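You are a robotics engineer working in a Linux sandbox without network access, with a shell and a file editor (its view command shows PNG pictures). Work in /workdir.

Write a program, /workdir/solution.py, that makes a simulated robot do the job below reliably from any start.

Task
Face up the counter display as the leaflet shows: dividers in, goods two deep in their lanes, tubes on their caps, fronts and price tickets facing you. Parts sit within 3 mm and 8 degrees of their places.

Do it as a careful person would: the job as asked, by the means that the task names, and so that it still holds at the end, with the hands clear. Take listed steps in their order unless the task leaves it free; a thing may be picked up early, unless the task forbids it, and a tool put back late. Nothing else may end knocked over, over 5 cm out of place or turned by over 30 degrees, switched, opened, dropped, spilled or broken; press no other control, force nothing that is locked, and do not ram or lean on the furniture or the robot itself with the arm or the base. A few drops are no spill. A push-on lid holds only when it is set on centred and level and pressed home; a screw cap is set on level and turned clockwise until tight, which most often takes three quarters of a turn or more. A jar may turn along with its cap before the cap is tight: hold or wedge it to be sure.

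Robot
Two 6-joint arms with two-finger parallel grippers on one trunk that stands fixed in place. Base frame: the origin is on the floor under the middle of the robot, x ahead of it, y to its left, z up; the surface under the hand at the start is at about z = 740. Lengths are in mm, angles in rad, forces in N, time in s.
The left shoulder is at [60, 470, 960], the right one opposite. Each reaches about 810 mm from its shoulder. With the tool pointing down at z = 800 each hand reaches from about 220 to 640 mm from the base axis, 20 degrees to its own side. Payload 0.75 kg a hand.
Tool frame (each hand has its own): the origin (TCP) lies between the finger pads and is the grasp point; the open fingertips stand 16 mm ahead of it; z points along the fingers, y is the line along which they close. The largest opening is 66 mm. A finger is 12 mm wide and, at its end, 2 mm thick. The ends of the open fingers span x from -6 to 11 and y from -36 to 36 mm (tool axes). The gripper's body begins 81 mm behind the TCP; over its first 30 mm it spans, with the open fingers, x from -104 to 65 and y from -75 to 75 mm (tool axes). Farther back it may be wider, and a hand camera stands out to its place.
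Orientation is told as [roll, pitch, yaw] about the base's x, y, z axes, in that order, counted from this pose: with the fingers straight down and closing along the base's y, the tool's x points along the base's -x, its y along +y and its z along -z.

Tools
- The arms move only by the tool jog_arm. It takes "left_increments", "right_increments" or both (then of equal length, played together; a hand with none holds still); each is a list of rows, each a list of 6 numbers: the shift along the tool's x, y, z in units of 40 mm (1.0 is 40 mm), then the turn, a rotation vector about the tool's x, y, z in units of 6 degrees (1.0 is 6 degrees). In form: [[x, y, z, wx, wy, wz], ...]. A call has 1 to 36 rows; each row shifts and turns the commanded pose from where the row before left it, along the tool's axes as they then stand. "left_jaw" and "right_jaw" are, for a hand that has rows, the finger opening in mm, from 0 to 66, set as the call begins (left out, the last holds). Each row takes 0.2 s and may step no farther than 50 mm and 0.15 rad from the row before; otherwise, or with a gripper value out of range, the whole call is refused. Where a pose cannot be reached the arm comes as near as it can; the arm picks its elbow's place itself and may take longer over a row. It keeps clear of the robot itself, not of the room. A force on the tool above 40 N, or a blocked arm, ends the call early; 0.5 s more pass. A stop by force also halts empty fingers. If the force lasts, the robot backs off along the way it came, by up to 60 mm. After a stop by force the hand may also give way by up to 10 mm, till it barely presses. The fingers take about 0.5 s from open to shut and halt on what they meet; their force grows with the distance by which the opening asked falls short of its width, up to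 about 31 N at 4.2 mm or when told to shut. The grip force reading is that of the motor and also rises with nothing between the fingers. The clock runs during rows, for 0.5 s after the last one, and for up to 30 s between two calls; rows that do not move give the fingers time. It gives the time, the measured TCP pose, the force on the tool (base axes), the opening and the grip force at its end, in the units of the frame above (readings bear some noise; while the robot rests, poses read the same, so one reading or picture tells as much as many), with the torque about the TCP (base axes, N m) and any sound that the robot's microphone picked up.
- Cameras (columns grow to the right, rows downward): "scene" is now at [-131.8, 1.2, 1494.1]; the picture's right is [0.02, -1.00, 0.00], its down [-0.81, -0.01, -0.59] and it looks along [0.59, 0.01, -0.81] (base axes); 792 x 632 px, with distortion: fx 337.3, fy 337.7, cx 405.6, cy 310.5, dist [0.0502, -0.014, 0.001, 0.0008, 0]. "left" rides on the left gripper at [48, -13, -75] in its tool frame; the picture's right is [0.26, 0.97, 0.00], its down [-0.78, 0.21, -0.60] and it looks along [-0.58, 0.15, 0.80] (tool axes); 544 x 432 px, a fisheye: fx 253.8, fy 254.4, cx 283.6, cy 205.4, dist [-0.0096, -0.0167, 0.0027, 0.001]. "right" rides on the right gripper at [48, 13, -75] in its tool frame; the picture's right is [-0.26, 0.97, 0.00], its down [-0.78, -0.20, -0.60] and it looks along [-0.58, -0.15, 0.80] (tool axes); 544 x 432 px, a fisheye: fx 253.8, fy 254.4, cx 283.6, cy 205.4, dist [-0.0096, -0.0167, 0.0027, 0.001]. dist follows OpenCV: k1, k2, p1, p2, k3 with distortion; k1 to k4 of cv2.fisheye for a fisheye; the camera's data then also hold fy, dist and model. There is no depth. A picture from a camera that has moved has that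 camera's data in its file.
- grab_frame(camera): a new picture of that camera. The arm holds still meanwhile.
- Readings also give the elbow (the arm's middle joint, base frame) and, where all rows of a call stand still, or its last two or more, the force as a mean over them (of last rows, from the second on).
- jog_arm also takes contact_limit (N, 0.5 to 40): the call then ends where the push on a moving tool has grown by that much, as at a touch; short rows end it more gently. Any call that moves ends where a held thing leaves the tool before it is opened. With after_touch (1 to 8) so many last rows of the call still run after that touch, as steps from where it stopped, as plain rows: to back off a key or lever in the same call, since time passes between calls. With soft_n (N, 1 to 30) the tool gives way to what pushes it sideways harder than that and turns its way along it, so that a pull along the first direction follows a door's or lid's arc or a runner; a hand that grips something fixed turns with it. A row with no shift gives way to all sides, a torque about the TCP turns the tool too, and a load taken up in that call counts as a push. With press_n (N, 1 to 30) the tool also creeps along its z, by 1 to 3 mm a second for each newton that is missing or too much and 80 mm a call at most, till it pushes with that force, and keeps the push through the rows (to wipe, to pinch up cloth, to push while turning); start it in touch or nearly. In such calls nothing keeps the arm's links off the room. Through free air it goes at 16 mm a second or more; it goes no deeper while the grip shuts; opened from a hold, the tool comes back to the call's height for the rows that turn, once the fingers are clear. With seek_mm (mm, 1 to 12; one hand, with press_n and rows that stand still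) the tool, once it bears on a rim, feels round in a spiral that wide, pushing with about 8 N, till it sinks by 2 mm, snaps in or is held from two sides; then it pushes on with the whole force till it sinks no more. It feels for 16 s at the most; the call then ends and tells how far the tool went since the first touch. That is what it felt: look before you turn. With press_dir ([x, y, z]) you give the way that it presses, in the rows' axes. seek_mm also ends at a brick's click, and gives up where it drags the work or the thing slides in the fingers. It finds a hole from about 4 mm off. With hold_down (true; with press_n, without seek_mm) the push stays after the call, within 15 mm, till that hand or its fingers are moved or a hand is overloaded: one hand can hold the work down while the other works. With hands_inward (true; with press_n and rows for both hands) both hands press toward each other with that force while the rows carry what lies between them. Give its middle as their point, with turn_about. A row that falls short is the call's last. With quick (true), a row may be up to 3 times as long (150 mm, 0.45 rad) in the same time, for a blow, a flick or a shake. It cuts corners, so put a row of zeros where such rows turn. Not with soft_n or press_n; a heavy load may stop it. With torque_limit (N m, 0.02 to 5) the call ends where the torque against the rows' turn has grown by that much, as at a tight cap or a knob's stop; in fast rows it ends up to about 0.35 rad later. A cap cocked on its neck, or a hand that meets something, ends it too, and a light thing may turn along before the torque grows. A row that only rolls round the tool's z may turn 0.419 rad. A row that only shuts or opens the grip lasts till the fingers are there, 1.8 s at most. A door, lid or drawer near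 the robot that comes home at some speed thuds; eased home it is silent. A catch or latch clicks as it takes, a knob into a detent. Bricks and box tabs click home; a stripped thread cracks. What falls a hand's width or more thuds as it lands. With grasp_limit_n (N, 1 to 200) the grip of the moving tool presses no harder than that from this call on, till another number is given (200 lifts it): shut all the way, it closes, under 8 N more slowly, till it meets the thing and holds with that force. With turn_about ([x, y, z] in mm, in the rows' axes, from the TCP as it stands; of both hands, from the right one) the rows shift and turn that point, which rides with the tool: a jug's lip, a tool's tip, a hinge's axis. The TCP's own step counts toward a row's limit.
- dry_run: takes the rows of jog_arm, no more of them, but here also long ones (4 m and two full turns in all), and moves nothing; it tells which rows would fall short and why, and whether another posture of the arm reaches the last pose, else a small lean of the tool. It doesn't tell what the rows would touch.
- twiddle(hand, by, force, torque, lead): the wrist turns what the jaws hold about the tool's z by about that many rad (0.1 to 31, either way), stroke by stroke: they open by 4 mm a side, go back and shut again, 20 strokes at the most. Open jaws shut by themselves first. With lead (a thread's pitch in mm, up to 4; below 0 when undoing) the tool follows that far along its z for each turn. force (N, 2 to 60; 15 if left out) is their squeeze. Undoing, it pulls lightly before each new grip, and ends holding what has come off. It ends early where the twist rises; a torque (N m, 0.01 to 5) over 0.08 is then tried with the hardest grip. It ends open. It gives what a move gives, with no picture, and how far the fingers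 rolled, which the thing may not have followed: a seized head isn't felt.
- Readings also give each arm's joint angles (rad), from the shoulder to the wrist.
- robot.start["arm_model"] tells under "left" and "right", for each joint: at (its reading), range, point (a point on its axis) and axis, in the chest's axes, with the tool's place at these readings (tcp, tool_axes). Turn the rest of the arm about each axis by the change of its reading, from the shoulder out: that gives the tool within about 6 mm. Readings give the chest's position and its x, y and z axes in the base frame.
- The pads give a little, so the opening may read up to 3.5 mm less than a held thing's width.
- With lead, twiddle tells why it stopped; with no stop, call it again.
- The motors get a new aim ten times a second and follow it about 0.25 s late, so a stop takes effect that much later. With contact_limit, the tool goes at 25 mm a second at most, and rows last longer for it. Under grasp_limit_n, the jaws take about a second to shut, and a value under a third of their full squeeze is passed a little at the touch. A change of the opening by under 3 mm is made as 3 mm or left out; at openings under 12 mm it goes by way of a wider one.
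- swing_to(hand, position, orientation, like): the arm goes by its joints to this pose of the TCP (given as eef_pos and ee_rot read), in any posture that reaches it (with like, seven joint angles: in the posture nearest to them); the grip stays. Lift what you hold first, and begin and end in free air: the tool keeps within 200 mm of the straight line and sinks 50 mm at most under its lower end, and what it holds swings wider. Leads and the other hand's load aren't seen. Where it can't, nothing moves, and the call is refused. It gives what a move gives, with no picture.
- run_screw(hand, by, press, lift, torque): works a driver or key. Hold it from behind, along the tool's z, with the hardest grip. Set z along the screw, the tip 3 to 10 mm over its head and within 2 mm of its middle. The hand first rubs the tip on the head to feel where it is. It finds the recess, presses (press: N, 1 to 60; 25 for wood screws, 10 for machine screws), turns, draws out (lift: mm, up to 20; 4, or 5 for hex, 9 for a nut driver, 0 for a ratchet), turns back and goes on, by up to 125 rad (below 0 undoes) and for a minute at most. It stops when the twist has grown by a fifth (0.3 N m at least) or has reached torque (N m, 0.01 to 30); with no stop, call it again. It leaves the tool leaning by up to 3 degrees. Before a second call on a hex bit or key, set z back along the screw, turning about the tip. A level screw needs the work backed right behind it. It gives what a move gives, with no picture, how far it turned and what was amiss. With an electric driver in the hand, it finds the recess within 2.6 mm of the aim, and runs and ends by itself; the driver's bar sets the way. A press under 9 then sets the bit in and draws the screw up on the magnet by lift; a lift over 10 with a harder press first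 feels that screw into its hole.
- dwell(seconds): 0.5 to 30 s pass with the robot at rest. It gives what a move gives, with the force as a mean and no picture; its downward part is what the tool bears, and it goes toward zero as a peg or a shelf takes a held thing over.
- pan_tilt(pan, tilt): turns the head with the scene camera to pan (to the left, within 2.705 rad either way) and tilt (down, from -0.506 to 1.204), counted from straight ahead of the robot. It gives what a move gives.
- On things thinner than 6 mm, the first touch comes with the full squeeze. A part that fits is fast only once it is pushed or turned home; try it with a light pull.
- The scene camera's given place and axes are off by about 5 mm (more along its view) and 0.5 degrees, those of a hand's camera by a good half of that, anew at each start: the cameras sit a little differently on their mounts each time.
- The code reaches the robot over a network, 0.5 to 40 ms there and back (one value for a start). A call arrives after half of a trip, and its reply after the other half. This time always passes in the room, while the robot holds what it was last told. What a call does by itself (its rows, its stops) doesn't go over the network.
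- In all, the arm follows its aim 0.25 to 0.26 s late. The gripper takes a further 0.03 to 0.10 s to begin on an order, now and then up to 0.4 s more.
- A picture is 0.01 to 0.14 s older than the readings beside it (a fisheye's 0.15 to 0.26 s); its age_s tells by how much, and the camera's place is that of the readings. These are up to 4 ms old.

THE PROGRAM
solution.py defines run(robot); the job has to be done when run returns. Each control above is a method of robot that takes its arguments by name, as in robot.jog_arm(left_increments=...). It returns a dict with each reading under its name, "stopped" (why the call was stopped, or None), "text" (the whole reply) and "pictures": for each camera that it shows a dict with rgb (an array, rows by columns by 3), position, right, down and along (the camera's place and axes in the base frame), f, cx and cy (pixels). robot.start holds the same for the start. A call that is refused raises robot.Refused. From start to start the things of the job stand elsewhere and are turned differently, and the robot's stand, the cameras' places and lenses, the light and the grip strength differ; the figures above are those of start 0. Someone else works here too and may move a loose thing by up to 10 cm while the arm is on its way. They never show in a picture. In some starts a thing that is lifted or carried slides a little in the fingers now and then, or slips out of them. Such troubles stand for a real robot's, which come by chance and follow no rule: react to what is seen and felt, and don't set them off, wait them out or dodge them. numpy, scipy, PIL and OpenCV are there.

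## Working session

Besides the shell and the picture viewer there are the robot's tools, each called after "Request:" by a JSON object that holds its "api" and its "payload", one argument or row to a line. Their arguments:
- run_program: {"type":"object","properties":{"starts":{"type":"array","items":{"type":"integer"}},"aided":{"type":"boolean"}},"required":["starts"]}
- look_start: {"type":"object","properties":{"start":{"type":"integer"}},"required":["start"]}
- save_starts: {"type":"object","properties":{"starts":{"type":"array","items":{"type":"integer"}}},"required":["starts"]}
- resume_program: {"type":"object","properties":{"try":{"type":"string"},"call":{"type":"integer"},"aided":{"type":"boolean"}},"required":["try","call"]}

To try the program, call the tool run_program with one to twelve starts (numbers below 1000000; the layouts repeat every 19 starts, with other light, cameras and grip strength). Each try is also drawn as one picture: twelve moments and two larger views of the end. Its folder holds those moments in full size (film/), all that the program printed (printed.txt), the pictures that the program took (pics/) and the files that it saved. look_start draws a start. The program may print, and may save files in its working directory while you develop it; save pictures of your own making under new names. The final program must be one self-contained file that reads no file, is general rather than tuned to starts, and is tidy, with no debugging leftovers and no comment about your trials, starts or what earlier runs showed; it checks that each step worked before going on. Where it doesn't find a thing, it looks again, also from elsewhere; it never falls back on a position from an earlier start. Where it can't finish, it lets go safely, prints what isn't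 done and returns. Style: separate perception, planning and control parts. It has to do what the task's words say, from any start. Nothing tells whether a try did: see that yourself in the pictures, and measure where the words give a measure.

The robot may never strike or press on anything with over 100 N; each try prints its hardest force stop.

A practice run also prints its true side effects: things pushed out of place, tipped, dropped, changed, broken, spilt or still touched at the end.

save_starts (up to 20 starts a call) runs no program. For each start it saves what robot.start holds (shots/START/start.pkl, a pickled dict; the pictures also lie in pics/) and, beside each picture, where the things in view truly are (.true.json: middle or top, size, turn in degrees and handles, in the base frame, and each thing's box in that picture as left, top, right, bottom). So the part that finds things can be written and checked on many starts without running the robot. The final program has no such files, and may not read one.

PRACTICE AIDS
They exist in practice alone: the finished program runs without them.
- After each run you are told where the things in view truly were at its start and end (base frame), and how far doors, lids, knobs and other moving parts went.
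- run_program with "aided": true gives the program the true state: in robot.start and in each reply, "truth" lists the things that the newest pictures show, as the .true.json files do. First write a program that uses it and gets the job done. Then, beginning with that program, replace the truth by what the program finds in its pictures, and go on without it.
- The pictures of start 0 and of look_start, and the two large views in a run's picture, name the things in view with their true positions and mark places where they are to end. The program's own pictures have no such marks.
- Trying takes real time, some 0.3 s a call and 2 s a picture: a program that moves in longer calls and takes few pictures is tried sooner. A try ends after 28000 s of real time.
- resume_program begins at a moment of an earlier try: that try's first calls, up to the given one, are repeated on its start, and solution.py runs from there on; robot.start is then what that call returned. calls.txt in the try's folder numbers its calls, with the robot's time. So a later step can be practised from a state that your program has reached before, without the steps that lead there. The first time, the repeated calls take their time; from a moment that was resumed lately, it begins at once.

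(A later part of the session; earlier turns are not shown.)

```bash
cd /workdir && ls && ls dev old && wc -l src/*.py && cat dev/bx.sh && cat dev/fake.py && cat dev/spy.py
```

```text
dev
old
pics
runs
shots
solution.py
src
start0
v
dev:
an10.py
an11.py
an12.py
an13.py
an14.py
an15.py
an16.py
an17.py
an18.py
an19.py
an20.py
an21.py
an22.py
an23.py
an24.py
an25.py
an26.py
an27.py
an28.py
an29.py
an3.py
an30.py
an31.py
an32.py
an33.py
an34.py
an35.py
an36.py
an37.py
an38.py
an39.py
an4.py
an40.py
an5.py
an6.py
an7.py
an8.py
an9.py
ba.py
ba0.py
ba_b.py
ba_d.py
ba_f.py
ba_t.py
bx.sh
chk.py
cmds.py
cs.py
cs2.py
dba.py
e1.py
e10.py
e11.py
e12.py
e2.py
e3.py
e4.py
e5.py
e6.py
e7.py
e8.py
e9.py
e_.py
ed.py
err1.pkl
err1.py
err2.py
fake.py
hop.py
intr.py
lag.py
lag2.py
lf.py
lib.py
log.pkl
mdl.py
mem.py
mont.py
plan.npy
plan2.npy
plate.py
post.py
q.py
rec.py
rect_hand.py
rs.py
s1.py
s2.pkl
s2.py
s3.pkl
s3.py
s4.py
spy.py
st1.py
st2.py
st3.py
st4.py
st5.py
st6.py
sup.py
t1.py
t10.pkl
t10.py
t11.py
t11_0.pkl
t11_1.pkl
t12.py
t13.py
t14.py
t15.py
t16.py
t17.py
t18.py
t19.py
t2.py
t3.py
t4.py
t5.py
t6.py
t7.py
t8.py
t9.py
tickets.py
topple.py
truth.py
tubes.pkl
unwrap.py
xlib.py

old:
h_skills_old.py
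solution_028_clean.py
solution_030_clean.py
src_017
src_018
src_019
src_020
src_022
src_027
src_028
src_030
   276 src/a_geometry.py
   141 src/b_models.py
   335 src/b_things.py
   278 src/c_vision.py
   114 src/c_watch.py
   263 src/d_belief.py
   215 src/d_finder.py
   101 src/e_paths.py
   402 src/f_plans.py
   210 src/g_arm.py
   137 src/h_rig.py
   270 src/i_carry.py
   121 src/j_job.py
  2863 total
#!/bin/bash
cd /workdir; cat src/*.py dev/rec.py "${@/#/dev/}" > solution.py
import sys; exec(open('/workdir/dev/lib.py').read()); os.chdir('/tmp')
exec(open('/workdir/dev/rec.py').read()); exec(open('/workdir/dev/spy.py').read())
SAG_PER_TORQUE*=0; SAG_PER_LOAD*=0; PLAY*=0; PLAY_PER_TORQUE*=0
class Fake:
    class Refused(Exception): pass
    def __init__(s, st, risk):
        s.start=pickle.load(open(f'/workdir/shots/{st}/start.pkl','rb')); tr={}; s.risk=risk; s.rng=np.random.default_rng(st)
        for c in ('scene','left','right'):
            for t in json.load(open(f'/workdir/shots/{st}/pics/000_{c}.true.json'))['things']: tr[(t['name'],*t['centre'])]=t
        s.truth=list(tr.values()); s.K={h:Kinematics(h) for h in SIDES}
        s.q={h:np.delete(np.array(s.start[h+'_joint angles']),2) for h in SIDES}; s.t=0; s.gap={h:66. for h in SIDES}; s.carry=None
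    def reply(s,stop=None):
        r={'stopped':stop,'t':s.t,'text':''}
        for h in s.q:
            q=s.q[h]; T=s.K[h].tool(q); c=s.carry
            if c and c.arm.hand==h and c.thing.carrier and c.goal is not None and s.gap[h]==0:
                if s.key is not c.goal: s.key=c.goal; s.local=c.thing.local
                foot=(T@s.local)[:3,3]; d=c.goal.pose[2,3]-foot[2]
                if d>0 and np.linalg.norm(foot[:2]-c.goal.pose[:2,3])<30: T=shifted(T,d*UP); o=s.K[h].solve(T); q=o[np.argmin(np.abs(o-q).max(1))]
            r[h+'_eef_pos']=T[:3,3]; r[h+'_ee_rot']=Rotation.from_matrix(T[:3,:3]@TOOL_DOWN).as_euler('xyz'); r[h+'_joint angles']=np.insert(q,2,0); r[h+'_finger_gap']=s.gap[h] or s.width; r[h+'_grasp_force']=0
        return r
    key=None
    def swing_to(s,hand,position,orientation,like): s.q[hand]=np.delete(np.array(like),2); s.t+=1.5; return s.reply()
    def jog_arm(s,**kw):
        stop=None
        for h in s.q:
            if kw.get(h+'_jaw')==0: s.width=s.carry.hop.grasp.width*(s.rng.random()>s.risk*3)
            s.gap[h]=kw.get(h+'_jaw',s.gap[h])
            for row in kw.get(h+'_increments',[]):
                row=np.array(row); T=s.K[h].tool(s.q[h])@pose(turn(row[3:]*6*DEG),row[:3]*40); o=s.K[h].solve(T); s.q[h]=o[np.argmin(np.abs(o-s.q[h]).max(1))]; s.t+=.2
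            if h+'_increments' in kw and s.rng.random()<s.risk and s.carry:
                stop='fake stop'
                if s.gap[h]==0 and s.rng.random()<.3 and s.carry.goal is None: s.width=0; stop='left the tool'
        s.t+=.5
        return s.reply(stop)
def survey(rig):
    fill_from_truth(rig.scene,F.truth,rig.rng); rig.park(); rig.head=HeadSense(View(F.start['pictures']['scene']),rig.scene.belief)
def look(rig,sense,**k):
    for t in rig.scene.things: t.confirmed=True; t.facing=np.array([1e4,0])
    return {t:1 for t in rig.scene.things}
Rig.survey,Rig.look=survey,look; HandSense.find_mount=lambda s,p,r:setattr(s,'mount',inverse(r)@View(p).pose)
_ci=Carry.__init__
def ci(c,*a): _ci(c,*a); F.carry=c
Carry.__init__=ci; Recorder.save=lambda s:None
F=Fake(int(sys.argv[1]),float(sys.argv[2]) if len(sys.argv)>2 else 0); SPY=open('/tmp/spy%s.txt'%sys.argv[1],'w'); run(F)


import time, traceback, builtins, resource
SPY = open('spy.txt', 'w')
MOST_CALLS = 1700
class Budget(BaseException): pass
def print(*a, loud=False):
    builtins.print(*a, file=SPY, flush=True)
    if loud or not str(a[0]).startswith(('  ', 'HOP')): builtins.print(*[str(x)[:700 if str(a[0]) == 'CRASH' else 150] for x in a])
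def fm(v, k=1): return ' '.join('%.1f' % (x * k) for x in v)
def last(robot): return next((e['reply'] for e in robot.log[::-1] if 't' in e.get('reply', {})), robot.start)
def short(b): return ''.join(w[0] for w in b.kind.name.split()) if isinstance(b, Thing) else 'D'
def describe(sc, hop):
    g = hop.grasp.pose; z = g[:3, 2]; goal = inverse(sc.display.pose) @ hop.target.pose
    return '%-18s %s -> %-16s (%4.0f %4.0f %4.0f) %s h%3.0f tilt %2.0f az %3.0f lift %.0f tw %.0f lean %.0f cost %.1f' % (hop.thing.kind.name, np.round(hop.thing.pose[:2, 3]), hop.place.name if hop.place else 'spot', *goal[:2, 3], yaw_of(goal) / DEG, hop.source.arm.hand[0], g[2, 3], np.arccos(-z[2]) / DEG, np.arctan2(-g[0, 1], g[1, 1]) / DEG % 180, hop.source.lift, hop.source.twist / DEG, tilt_of(goal) / DEG, hop.cost)
def truth_of(robot, scene, thing):
    """true foot (display frame), yaw, tilt"""
    if 'truth' not in robot.start: return None
    b = [t for t in robot.start['truth'] if t['name'] == 'blue price ticket'][0]['centre']; origin = np.array([b[0], 50 * round((b[1] - 42.5) / 50), 740])
    truth = next((e['reply']['truth'] for e in robot.log[::-1] if e['name'] == 'grab_frame' and 'truth' in e.get('reply', {})), [])
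    mine = transform(inverse(scene.display.pose), thing.centre); tr = [t for t in truth if t['name'] == thing.kind.name]
    if not tr: return None
    t = min(tr, key=lambda t: np.linalg.norm(t['centre'] - origin - mine)); yaw = (t['yaw'] + 90) * DEG
    return t['centre'] - origin + 1.4 * thing.kind.round * np.array([np.cos(yaw), np.sin(yaw), 0]), yaw, t['tilt']
def truth_error(robot, scene, thing):
    t = truth_of(robot, scene, thing)
    if t is None: return ''
    local = inverse(scene.display.pose) @ thing.pose
    return 'err %s yaw %.1f tilt %s/%.1f' % (fm(transform(local, thing.shape.centre) - t[0]), wrap(yaw_of(local) - t[1], thing.kind.period) / DEG, t[2], tilt_of(thing.pose) / DEG)
def placed_text(robot, scene, thing):
    off = inverse(scene.where(thing.place)) @ thing.pose; t = truth_of(robot, scene, thing)
    text = 'believed %s %.0f/%.0f' % (fm(off[:3, 3]), wrap(yaw_of(off), thing.kind.period) / DEG, tilt_of(off) / DEG)
    if t: text += ' true %s %.0f/%s' % (fm(t[0] - transform(thing.place.local, thing.shape.centre)), wrap(t[1], thing.kind.period) / DEG, t[2])
    return text
def spy(robot, job):
    rig, scene = job.rig, job.scene; look = rig.finder.look; state = dict(focus=None, troubles=0, hops=0)
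    def watched(sense, view, *a, **k):
        if len(robot.log) > MOST_CALLS: raise Budget
        t0 = time.time(); before = sense.body.pose; was = [(t.missing, t.centre, t.pose) for t in scene.things]; seen = look(sense, view, *a, **k); d = difference(sense.body.pose, before); f = state['focus']
        robot.note(kind='pic', hand=sense.name, camera=view.pose, gain=view.gain, tool=sense.body.pose, gap=rig.arms[sense.name].gap if sense.name in SIDES else 0, arms={a.hand: (a.q, a.gap) for a in rig.arms.values()}, display=scene.display.pose, things=[(t.kind.name, t.pose, t.missing) for t in scene.things], seen={scene.things.index(b) if b in scene.things else -1: v for b, v in seen.items()})
        extra = ''
        if f is not None and sense.name != 'scene':
            extra = truth_error(robot, scene, f) + ' at %s' % fm((inverse(scene.display.pose) @ f.pose)[:3, 3])
            if f.carrier is not None:
                g = state['grasp']; e = difference(f.local, inverse(g.pose)); extra += ' in hand %s|%s' % (fm(transform(f.local, g.pose[:3, 3])), fm(e[3:], 1 / DEG))
        for t, (m, c, p) in zip(scene.things, was):
            if not m and np.linalg.norm(difference(p, t.pose)[3:]) > .5: extra += ' [%s TURN %.0f]' % (short(t), np.linalg.norm(difference(p, t.pose)[3:]) / DEG)
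            if t.missing != m and (len(robot.log) > 30 or t.missing): extra += ' [%s %s]' % (short(t), 'LOST' if t.missing else 'found')
            elif not m and np.linalg.norm(t.centre - c) > 5: extra += ' [%s JUMP %.0f]' % (short(t), np.linalg.norm(t.centre - c))
        print('  #%d %s d %.1f/%.1f [%s] %s %.1fs' % (len(robot.log), sense.name[0], np.linalg.norm(d[:3]), np.linalg.norm(d[3:]) / DEG, ' '.join('%s%s%.0f' % ('*' if b is f else '', short(b), 100 * v) for b, v in seen.items() if b is f or v < .5 or b is scene.display), extra, time.time() - t0))
        return seen
    rig.finder.look = watched
    run, pick, touch, check = Carry.run, Carry.pick, Carry.touch_down, Job.check
    def my_run(c):
        state.update(focus=c.thing, grasp=c.hop.grasp, hops=state['hops'] + 1)
        print('HOP #%d t=%.0f' % (len(robot.log), last(robot)['t']), describe(scene, c.hop)); robot.note(kind='hop', text=describe(scene, c.hop))
        try: run(c)
        except Trouble as e:
            print('  TROUBLE #%d' % len(robot.log), e); state['troubles'] += 1
            if state['troubles'] > 10: raise Budget
            raise
        finally: state['focus'] = None; robot.save()
        if c.thing.place: print('  PLACED', placed_text(robot, scene, c.thing))
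        elif c.hop.place: print('  DIVERTED')
    def my_pick(c):
        pick(c); print('  holds: gap %.1f (width %.1f) grip %.1f' % (c.arm.gap, c.hop.grasp.width, last(robot)[c.arm.hand + '_grasp_force']))
    def my_touch(c):
        n, p = len(robot.log), c.pressure(); touch(c); print('  touch: pressure %.1f -> %.1f in %d, height %.1f off %s' % (p, c.pressure(), len(robot.log) - n, c.height(), fm(c.thing.pose[:2, 3] - c.goal.pose[:2, 3])))
    post = rig.post_watcher
    def my_post(arm, thing, visit):
        t0 = time.time(); w = post(arm, thing, visit)
        if w is None: print('  NO WATCHER')
        else:
            e = (w.body.pose @ w.mount)[:3, 3] - transform(visit.pose, thing.shape.centre)
            print('  watcher far %.0f az %.0f elev %.0f across %.2f' % (np.linalg.norm(e), np.arctan2(-e[1], -e[0]) / DEG, np.arcsin(unit(e)[2]) / DEG, abs(unit(e) @ visit.arm.tool(visit.postures[GRIP])[:3, 1])))
        return w
    rig.post_watcher = my_post
    def my_check(j, step):
        ok = check(j, step); print('  CHECK step', step, ok)
        for t in sorted([t for t in scene.things if t.place and (t.place.step == step or step == 4)], key=lambda t: PLACES.index(t.place)): print('   ', t.place.name, placed_text(robot, scene, t))
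        return ok
    Carry.run, Carry.pick, Carry.touch_down, Job.check = my_run, my_pick, my_touch, my_check
    return state
_run, _init = run, Job.__init__
def run(robot):
    robot = Recorder(robot); t0 = time.time(); states = []
    def init(job, r): _init(job, r); states.append(spy(robot, job))
    Job.__init__ = init
    try: _run(robot)
    except Budget: print('BUDGET')
    except Exception: print('CRASH', traceback.format_exc()[-700:])
    finally:
        print('END calls %d hops %d t %.0f real %.0f cpu %.0f MB %d' % (len(robot.log), states[0]['hops'], last(robot)['t'], time.time() - t0, time.process_time(), resource.getrusage(0).ru_maxrss >> 10)); robot.save()
```

```bash
cd /workdir && cat src/i_carry.py src/j_job.py
```

```text
# ======================================================================
# Control: picking and placing
# ======================================================================

APPROACH, HOVER, FIRM = 12.0, 3.5, 3.0
MOST_SLIDE, MOST_LAG = 11.0, 20.0
EMPTY_GAP = 1.0
PUSH_GAP, PUSH_HEIGHT = 16.0, 42.0
PUSH_TIP, PULL_TIP, MOST_LEAN = -3.0, -10.0, 1.7


class Carry:
    """One hop, carried out. Whatever happens, it ends with the hand empty and drawn back.

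    visit is the end of the hop that is being worked on, goal is where the thing is to be let go, slack is the
    arm's strain in free air just above there, and watcher is the other hand's sense while that looks on.
    drift is how far goods are expected to end from where they are aimed at their place.
    """

    def __init__(self, rig, hop, drift):
        self.rig, self.scene, self.hop, self.drift = rig, rig.scene, hop, drift
        self.arm, self.thing = rig.arms[hop.source.arm.hand], hop.thing
        self.visit, self.goal, self.slack, self.watcher = hop.source, None, 0.0, None
        self.gap = WIDE_OPEN if hop.source.twist else hop.grasp.gap
        self.missing = [thing.missing for thing in self.scene.things]

    @property
    def holds(self):
        return self.thing.carrier is not None and self.arm.gap > EMPTY_GAP

    @property
    def foot(self):
        return self.thing.local[:3, 3]

    def run(self):
        source = self.hop.source
        way_back = replace(self.hop, place=self.thing.place, target=replace(source, pose=source.pose @ standing(0, 0, 0, source.twist)))
        try:
            self.approach()
            if self.hop.nudges:
                self.nudge()
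            else:
                self.pick()
                self.deliver(self.hop)
        except Trouble as trouble:
            self.rig.planner.shunned.append(self.visit)
            if self.holds and not isinstance(trouble, (Slipped, Stalled)):
                with suppress(Trouble):
                    self.deliver(way_back)
            self.let_go()
            raise

    def deliver(self, hop):
        """Take the thing to a hop's target and put it down; the rest of the way is planned anew whenever it has slid."""
        for _ in range(3):
            onward, grip = self.rig.planner.onward(hop, self.arm.q), inverse(self.thing.local)
            if onward is None:
                self.visit = hop.target
                raise Trouble(f"there is nowhere to put the {self.thing.kind.name}")
            self.visit, gate = onward.target, onward.target.postures[GATE]
            if self.watcher is None or np.abs(gate - self.arm.q).max() > 0.2:
                self.watcher = None
                self.rig.go(self.arm, gate)
                self.watcher = self.rig.post_watcher(self.arm, self.thing, self.visit)
                self.look()
            if np.linalg.norm(difference(inverse(self.thing.local), grip) * np.repeat([1, 100], 3)) < 3:
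                break
        self.put(onward.place)

    def let_go(self):
        """Set down what the hand still holds right where it is, note where it may be, and draw back."""
        arm, thing = self.arm, self.thing
        with suppress(Trouble):
            self.slack = arm.strain()
            while self.holds and self.pressure() < 2 * FIRM and thing.spot[2] > self.scene.table.pose[2, 3] - 15:
                arm.slide(shifted(arm.pose, -12 * UP))
        if thing.carrier is not None or thing.kind in TICKETS:
            thing.doubt()
        if thing.carrier is not None:
            near = [visit.pose for visit in (self.hop.source, self.visit) if np.linalg.norm(visit.pose[:2, 3] - thing.pose[:2, 3]) < 30]
            ground = near[0][2, 3] if near else self.scene.table.pose[2, 3]
            self.scene.leave(thing, arm.sense, standing(*thing.pose[:2, 3], ground, yaw_of(thing.pose)), None)
        if EMPTY_GAP < arm.gap < self.hop.grasp.gap - 3:
            with suppress(Trouble):
                arm.set_jaw(self.hop.grasp.gap)
        self.rig.withdraw(arm)

    def look(self):
        """Look with the hand's own camera, which sees too little of a held thing to find it anew, and with the watcher's."""
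        thing = self.thing
        self.rig.look(self.arm.sense, suspect=thing if self.watcher is thing.carrier is None else None)
        if self.watcher:
            if thing.carrier:
                self.scene.belief.loosen(thing, 0.7 * freedom(thing))
            self.rig.look(self.watcher, suspect=thing, only=True)

    def confirm(self):
        """Look whether the thing still stands where the hop begins, and nothing has come into the way or gone astray."""
        self.look()
        moved = difference(self.thing.pose, self.visit.pose)
        if self.thing.missing or np.linalg.norm(moved[:3]) > 8 or np.linalg.norm(moved[3:]) > 0.17:
            raise Trouble(f"the {self.thing.kind.name} has moved")
        if any(thing.missing and not missing for thing, missing in zip(self.scene.things, self.missing)):
            raise Trouble("something has been moved")
        line = self.arm.model.line(self.arm.q, self.grasp_pose())
        if line is None or self.rig.mover(self.arm, but=[self.thing]).clearance(line).min() < 1:
            raise Trouble(f"something is in the way to the {self.thing.kind.name}")

    def grasp_pose(self, back=0.0):
        return self.thing.pose @ self.hop.source.grip @ pose(None, (0, 0, -back))

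    def approach(self):
        """Bring the open fingers around the thing."""
        arm = self.arm
        if arm.gap > self.gap + 2:
            arm.set_jaw(self.gap)
        self.rig.go(arm, self.hop.source.postures[OUTSIDE])
        arm.open(self.gap)
        self.rig.look(self.rig.head)
        self.confirm()
        arm.slide(self.grasp_pose(36))
        self.confirm()
        arm.trim(self.grasp_pose(36), TCP, 2.0, tries=3)
        arm.slide(self.grasp_pose())
        arm.trim(self.grasp_pose(), TCP, 1.3, tries=3)

    def pick(self):
        arm, thing, grasp, source = self.arm, self.thing, self.hop.grasp, self.hop.source
        arm.set_jaw(0)
        if arm.gap < EMPTY_GAP or abs(arm.gap - grasp.width) > 5:
            thing.doubt()
            arm.set_jaw(self.gap)
            raise Trouble(f"the fingers did not close on the {thing.kind.name}")
        self.scene.take(thing, arm.sense, grasp, source.twist)
        above, gate = stations(arm.pose, source.lift)[[ABOVE, GATE]]
        arm.slide(above)
        if arm.pose[2, 3] < above[2, 3] - MOST_LAG:
            arm.aim = None
            raise Stalled(f"the {thing.kind.name} does not come off the ground")
        arm.slide(gate)

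    def holding_pose(self, up, back=0.0):
        """The tool's pose at which the thing, as it sits in the fingers, is so high over its goal and so far behind it."""
        return shifted(self.goal.pose, up * UP + back * self.goal.pose[:3, 0]) @ inverse(self.thing.local)

    def height(self):
        return self.thing.pose[2, 3] - self.goal.pose[2, 3]

    def most_height(self):
        """How high the corner of the thing's foot is that is farthest over its goal."""
        points = self.thing.shape.points
        points = points[points[:, 2] < 0.1]
        return (transform(self.thing.pose, points) - transform(self.goal.pose, points))[:, 2].max()

    def pressure(self):
        """By how many mm the arm's aim lies below what the thing rests on."""
        return self.arm.strain() - self.slack

    def descend(self, up):
        """Bring the thing to a height over its goal, if the hand has room for that."""
        arm = self.arm
        line = arm.model.line(arm.q, self.holding_pose(up))
        if line is None or replace(self.rig.mover(arm), load=None).clearance(line[-1])[0] < 0:
            raise Trouble(f"the {self.thing.kind.name} has slid too far in the fingers")
        arm.slide(self.holding_pose(up), step=4)

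    def touch_down(self):
        """Lower the thing with the shoulder until it rests on something."""
        for _ in range(5):
            self.arm.lower(max(self.height(), 1) + FIRM + 1, self.foot)
            if self.pressure() > FIRM:
                return
        raise Trouble(f"the {self.thing.kind.name} meets no ground")

    def hover(self, up):
        """Hold the thing just over a height above its goal, so that the shoulder alone can lower it there."""
        arm = self.arm
        for _ in range(4):
            if self.pressure() > FIRM and self.height() < up + HOVER + 2:
                arm.lower(self.height() - up - HOVER - self.pressure(), self.foot)
            arm.trim(self.holding_pose(up), self.foot, 0.7, HOVER)
            self.look()
            if np.linalg.norm(arm.miss(self.holding_pose(up), self.foot, HOVER)[0]) < 1:
                break

    def set_down(self, exactly):
        """Stand the thing on its goal. With no one watching, the first touch tells how far it has slid in the fingers."""
        arm, thing = self.arm, self.thing
        self.descend(HOVER)
        if not (exactly and self.watcher):
            self.touch_down()
            thing.local = inverse(arm.pose) @ shifted(thing.pose, -min(self.height(), MOST_SLIDE) * UP)
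        for _ in range(3 * exactly):
            self.hover(0)
            self.touch_down()
            if np.linalg.norm(thing.pose[:2, 3] - self.goal.pose[:2, 3]) < 1.2:
                break
        if exactly and self.height() > MOST_SLIDE / 2:
            raise Trouble(f"the {thing.kind.name} comes to rest too high")

    def insert(self, depth):
        """Lower the thing so deep into a groove or slot, with both its ends."""
        arm, thing = self.arm, self.thing
        for _ in range(5):
            self.descend(depth + HOVER)
            self.hover(depth)
            arm.lower(self.height() - depth + 3, self.foot)
            arm.slide(self.goal.pose @ pose(None, -2.5 * UP) @ inverse(thing.local), step=2.5)
            self.look()
            if self.most_height() < depth * (0.5 if self.watcher else 0.7):
                return
            arm.lower(self.height() - depth - HOVER - max(self.pressure(), 0) - 3, self.foot)
        raise Trouble(f"the {thing.kind.name} does not go in")

    def put(self, place):
        arm, thing, visit = self.arm, self.thing, self.visit
        self.goal = Body(thing.shape, visit.pose @ pose(None, -self.drift * bool(place)))
        self.goal.hand_over(self.scene.display)
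        depth, setback = sunk_depth(self.goal.local[:3, 3]), place.setback if place else 0.0
        try:
            arm.slide(self.holding_pose(visit.lift, setback), self.holding_pose(depth + APPROACH, setback))
            self.slack = arm.strain()
            self.look()
            if depth:
                self.insert(depth)
            else:
                self.set_down(place is not None)
        except Trouble as trouble:
            if self.holds and not isinstance(trouble, Slipped):
                arm.slide(*stations(arm.pose, visit.lift - max(self.height(), 0))[[ABOVE, GATE]])
            raise
        rest = self.goal.pose if depth else shifted(self.goal.pose, (thing.pose - self.goal.pose)[:3, 3] * [1, 1, 0])
        self.scene.leave(thing, arm.sense, rest, place)
        if place and thing.kind in TICKETS:
            self.straighten()
        else:
            arm.set_jaw(self.hop.grasp.gap)
        self.draw_back()

    def draw_back(self):
        for _ in range(2):
            self.arm.slide(self.arm.pose @ pose(None, (0, 0, -STANDOFF / 2)))
            self.look()

    def nudge(self):
        self.watcher = self.rig.post_watcher(self.arm, self.thing, self.visit)
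        self.look()
        self.straighten()
        self.draw_back()

    def straighten(self):
        """Push a leaning ticket upright with the near fingertip, so that it drops into its slot; the far one can pull it back."""
        arm, thing, scene = self.arm, self.thing, self.scene
        arm.set_jaw(PUSH_GAP)
        for extra in (0.0, 0.7, 1.4, 2.1):
            if scene.sits_well(thing, MOST_LEAN):
                break
            seat, way = scene.where(thing.place), -1 if scene.lean(thing) > MOST_LEAN else 1
            tip, run_up = np.array([(PUSH_TIP if way > 0 else PULL_TIP) + way * extra, 0, PUSH_HEIGHT]), 2.5 * way * seat[:3, 0]
            tools = seat @ pose(turn_y(-PUSH_LEANS), tip) @ pose(None, (PUSH_GAP / 2, 0, -TICKET_PINCH_Z)) @ self.hop.grasp.pose
            start = self.rig.mover(arm, but=[thing]).roomiest(arm.q, shifted(tools, -run_up))
            if start is None:
                raise Trouble(f"the {thing.kind.name} cannot be pushed upright")
            arm.slide(start, step=3)
            tool = shifted(start, run_up)
            arm.trim(tool, transform(inverse(tool) @ seat, tip), 1.2, tries=4)
            scene.settle(thing, seat, 2)
            self.look()


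# ======================================================================
# The job
# ======================================================================

STEPS = sorted({place.step for place in PLACES})
MOST_HOPS = 70
TOLERANCES = (1.6, 1.75, 1.9, 1.9, 2.0, 2.2, 2.7)


class Job:
    """The leaflet's steps, one after another.

    astray lists the things that have to be set into their places anew, and attempts each place as often as it was
    filled. drifts tells, by place, arm and width of the grip, how far goods ended from where they were aimed.
    """

    def __init__(self, robot):
        self.rig = Rig(robot)
        self.scene, self.planner = self.rig.scene, self.rig.planner
        self.astray, self.attempts, self.drifts, self.hops = [], [], defaultdict(list), 0

    def empty_places(self, step):
        return [place for place in PLACES if place.step <= step and all(thing.place is not place for thing in self.scene.things)]

    def open_jobs(self, step):
        """Pairs of a thing and a place, for the earliest step with empty places."""
        empty = self.empty_places(step)
        return [(thing, place) for place in empty if place.step == empty[0].step for thing in self.scene.things
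                if thing.kind is place.kind and thing.place is None and not (thing.missing or thing.has_fallen)]

    def next_hop(self, step):
        for thing in self.scene.things:
            hop = thing.has_fallen and self.planner.stand_up(thing)
            if hop:
                return hop
        while self.astray:
            thing = self.astray[0]
            hop = thing.place and self.planner.next_hop([(thing, thing.place)])
            if thing.place and thing.kind in TICKETS and not hop:
                hop = self.planner.nudge(thing)
            if not hop or hop.thing is thing:
                self.astray.pop(0)
            if hop:
                return hop
        jobs = self.open_jobs(step)
        return self.planner.next_hop(jobs) if jobs else None

    def judge(self, thing, lenient=False):
        """Mark a placed thing that sits badly: less strictly the more often its place has been filled, and at last not at all."""
        attempts = self.attempts.count(thing.place)
        tolerance = TOLERANCES[-1 if lenient else min(attempts, len(TOLERANCES) - 1)]
        if thing not in self.astray and attempts <= len(TOLERANCES) and not self.scene.sits_well(thing, tolerance):
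            self.astray.append(thing)

    def carry_out(self, hop):
        """Make a hop, allowing for how goods drifted when set there like that before, and judge how the thing sits."""
        thing, drifts = hop.thing, self.drifts[hop.place, hop.source.arm, round(hop.grasp.width)]
        drift = sum(drifts, np.zeros(3)) / (len(drifts) + 0.7)
        self.hops += 1
        try:
            Carry(self.rig, hop, drift).run()
        except Trouble as trouble:
            print(f"Trying anew, for {trouble}.")
        if thing.has_fallen:
            self.planner.shunned.append(hop.target)
        if thing.place:
            self.judge(thing)
            self.attempts.append(thing.place)
            if thing.kind in GOODS and thing.place is hop.place:
                drifts.append(np.clip(self.scene.offset(thing)[:3, 3] + drift, -3, 3) * [1, 1, 0])

    def fill(self, step):
        """Carry things until the places of a step are filled, or no way is found."""
        while self.hops < MOST_HOPS:
            self.rig.find_all()
            hop = self.next_hop(step)
            if hop is None:
                break
            self.carry_out(hop)

    def check(self, step):
        """Look at the display from two sides; tells whether all that belongs there by now sits well."""
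        placed = [thing for thing in self.scene.things if thing.place]
        middle = transform(self.scene.display.pose, (140, 0, 60))
        looks = [self.rig.inspect(middle, 300, azimuth) for azimuth in (-0.7, 0.7)]
        for thing in placed:
            if max((seen[thing] for seen in looks if thing in seen), default=1) < BARELY_SEEN and thing.place.step == step:
                thing.doubt()
            if thing.place:
                self.judge(thing, lenient=thing.place.step < step)
        return not self.astray and not self.empty_places(step)

    def work(self):
        self.rig.survey()
        for step in STEPS:
            for _ in range(3):
                self.fill(step)
                if self.check(step):
                    break
                for thing in self.scene.things:
                    thing.looks = 0
            if self.empty_places(step):
                return

    def report(self):
        faults = [f"{place.name} has no {place.kind.name}" for place in self.empty_places(STEPS[-1])]
        faults += [f"the {thing.kind.name} in {thing.place.name} is out of line"
                   for thing in self.scene.things if thing.place and not self.scene.sits_well(thing)]
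        print("Not done: " + "; ".join(faults) + "." if faults else "The display is faced up.")


def run(robot):
    job = Job(robot)
    for part in (job.work, job.rig.park):
        try:
            part()
        except Trouble as trouble:
            print(f"Giving up, for {trouble}.")
    job.report()
```

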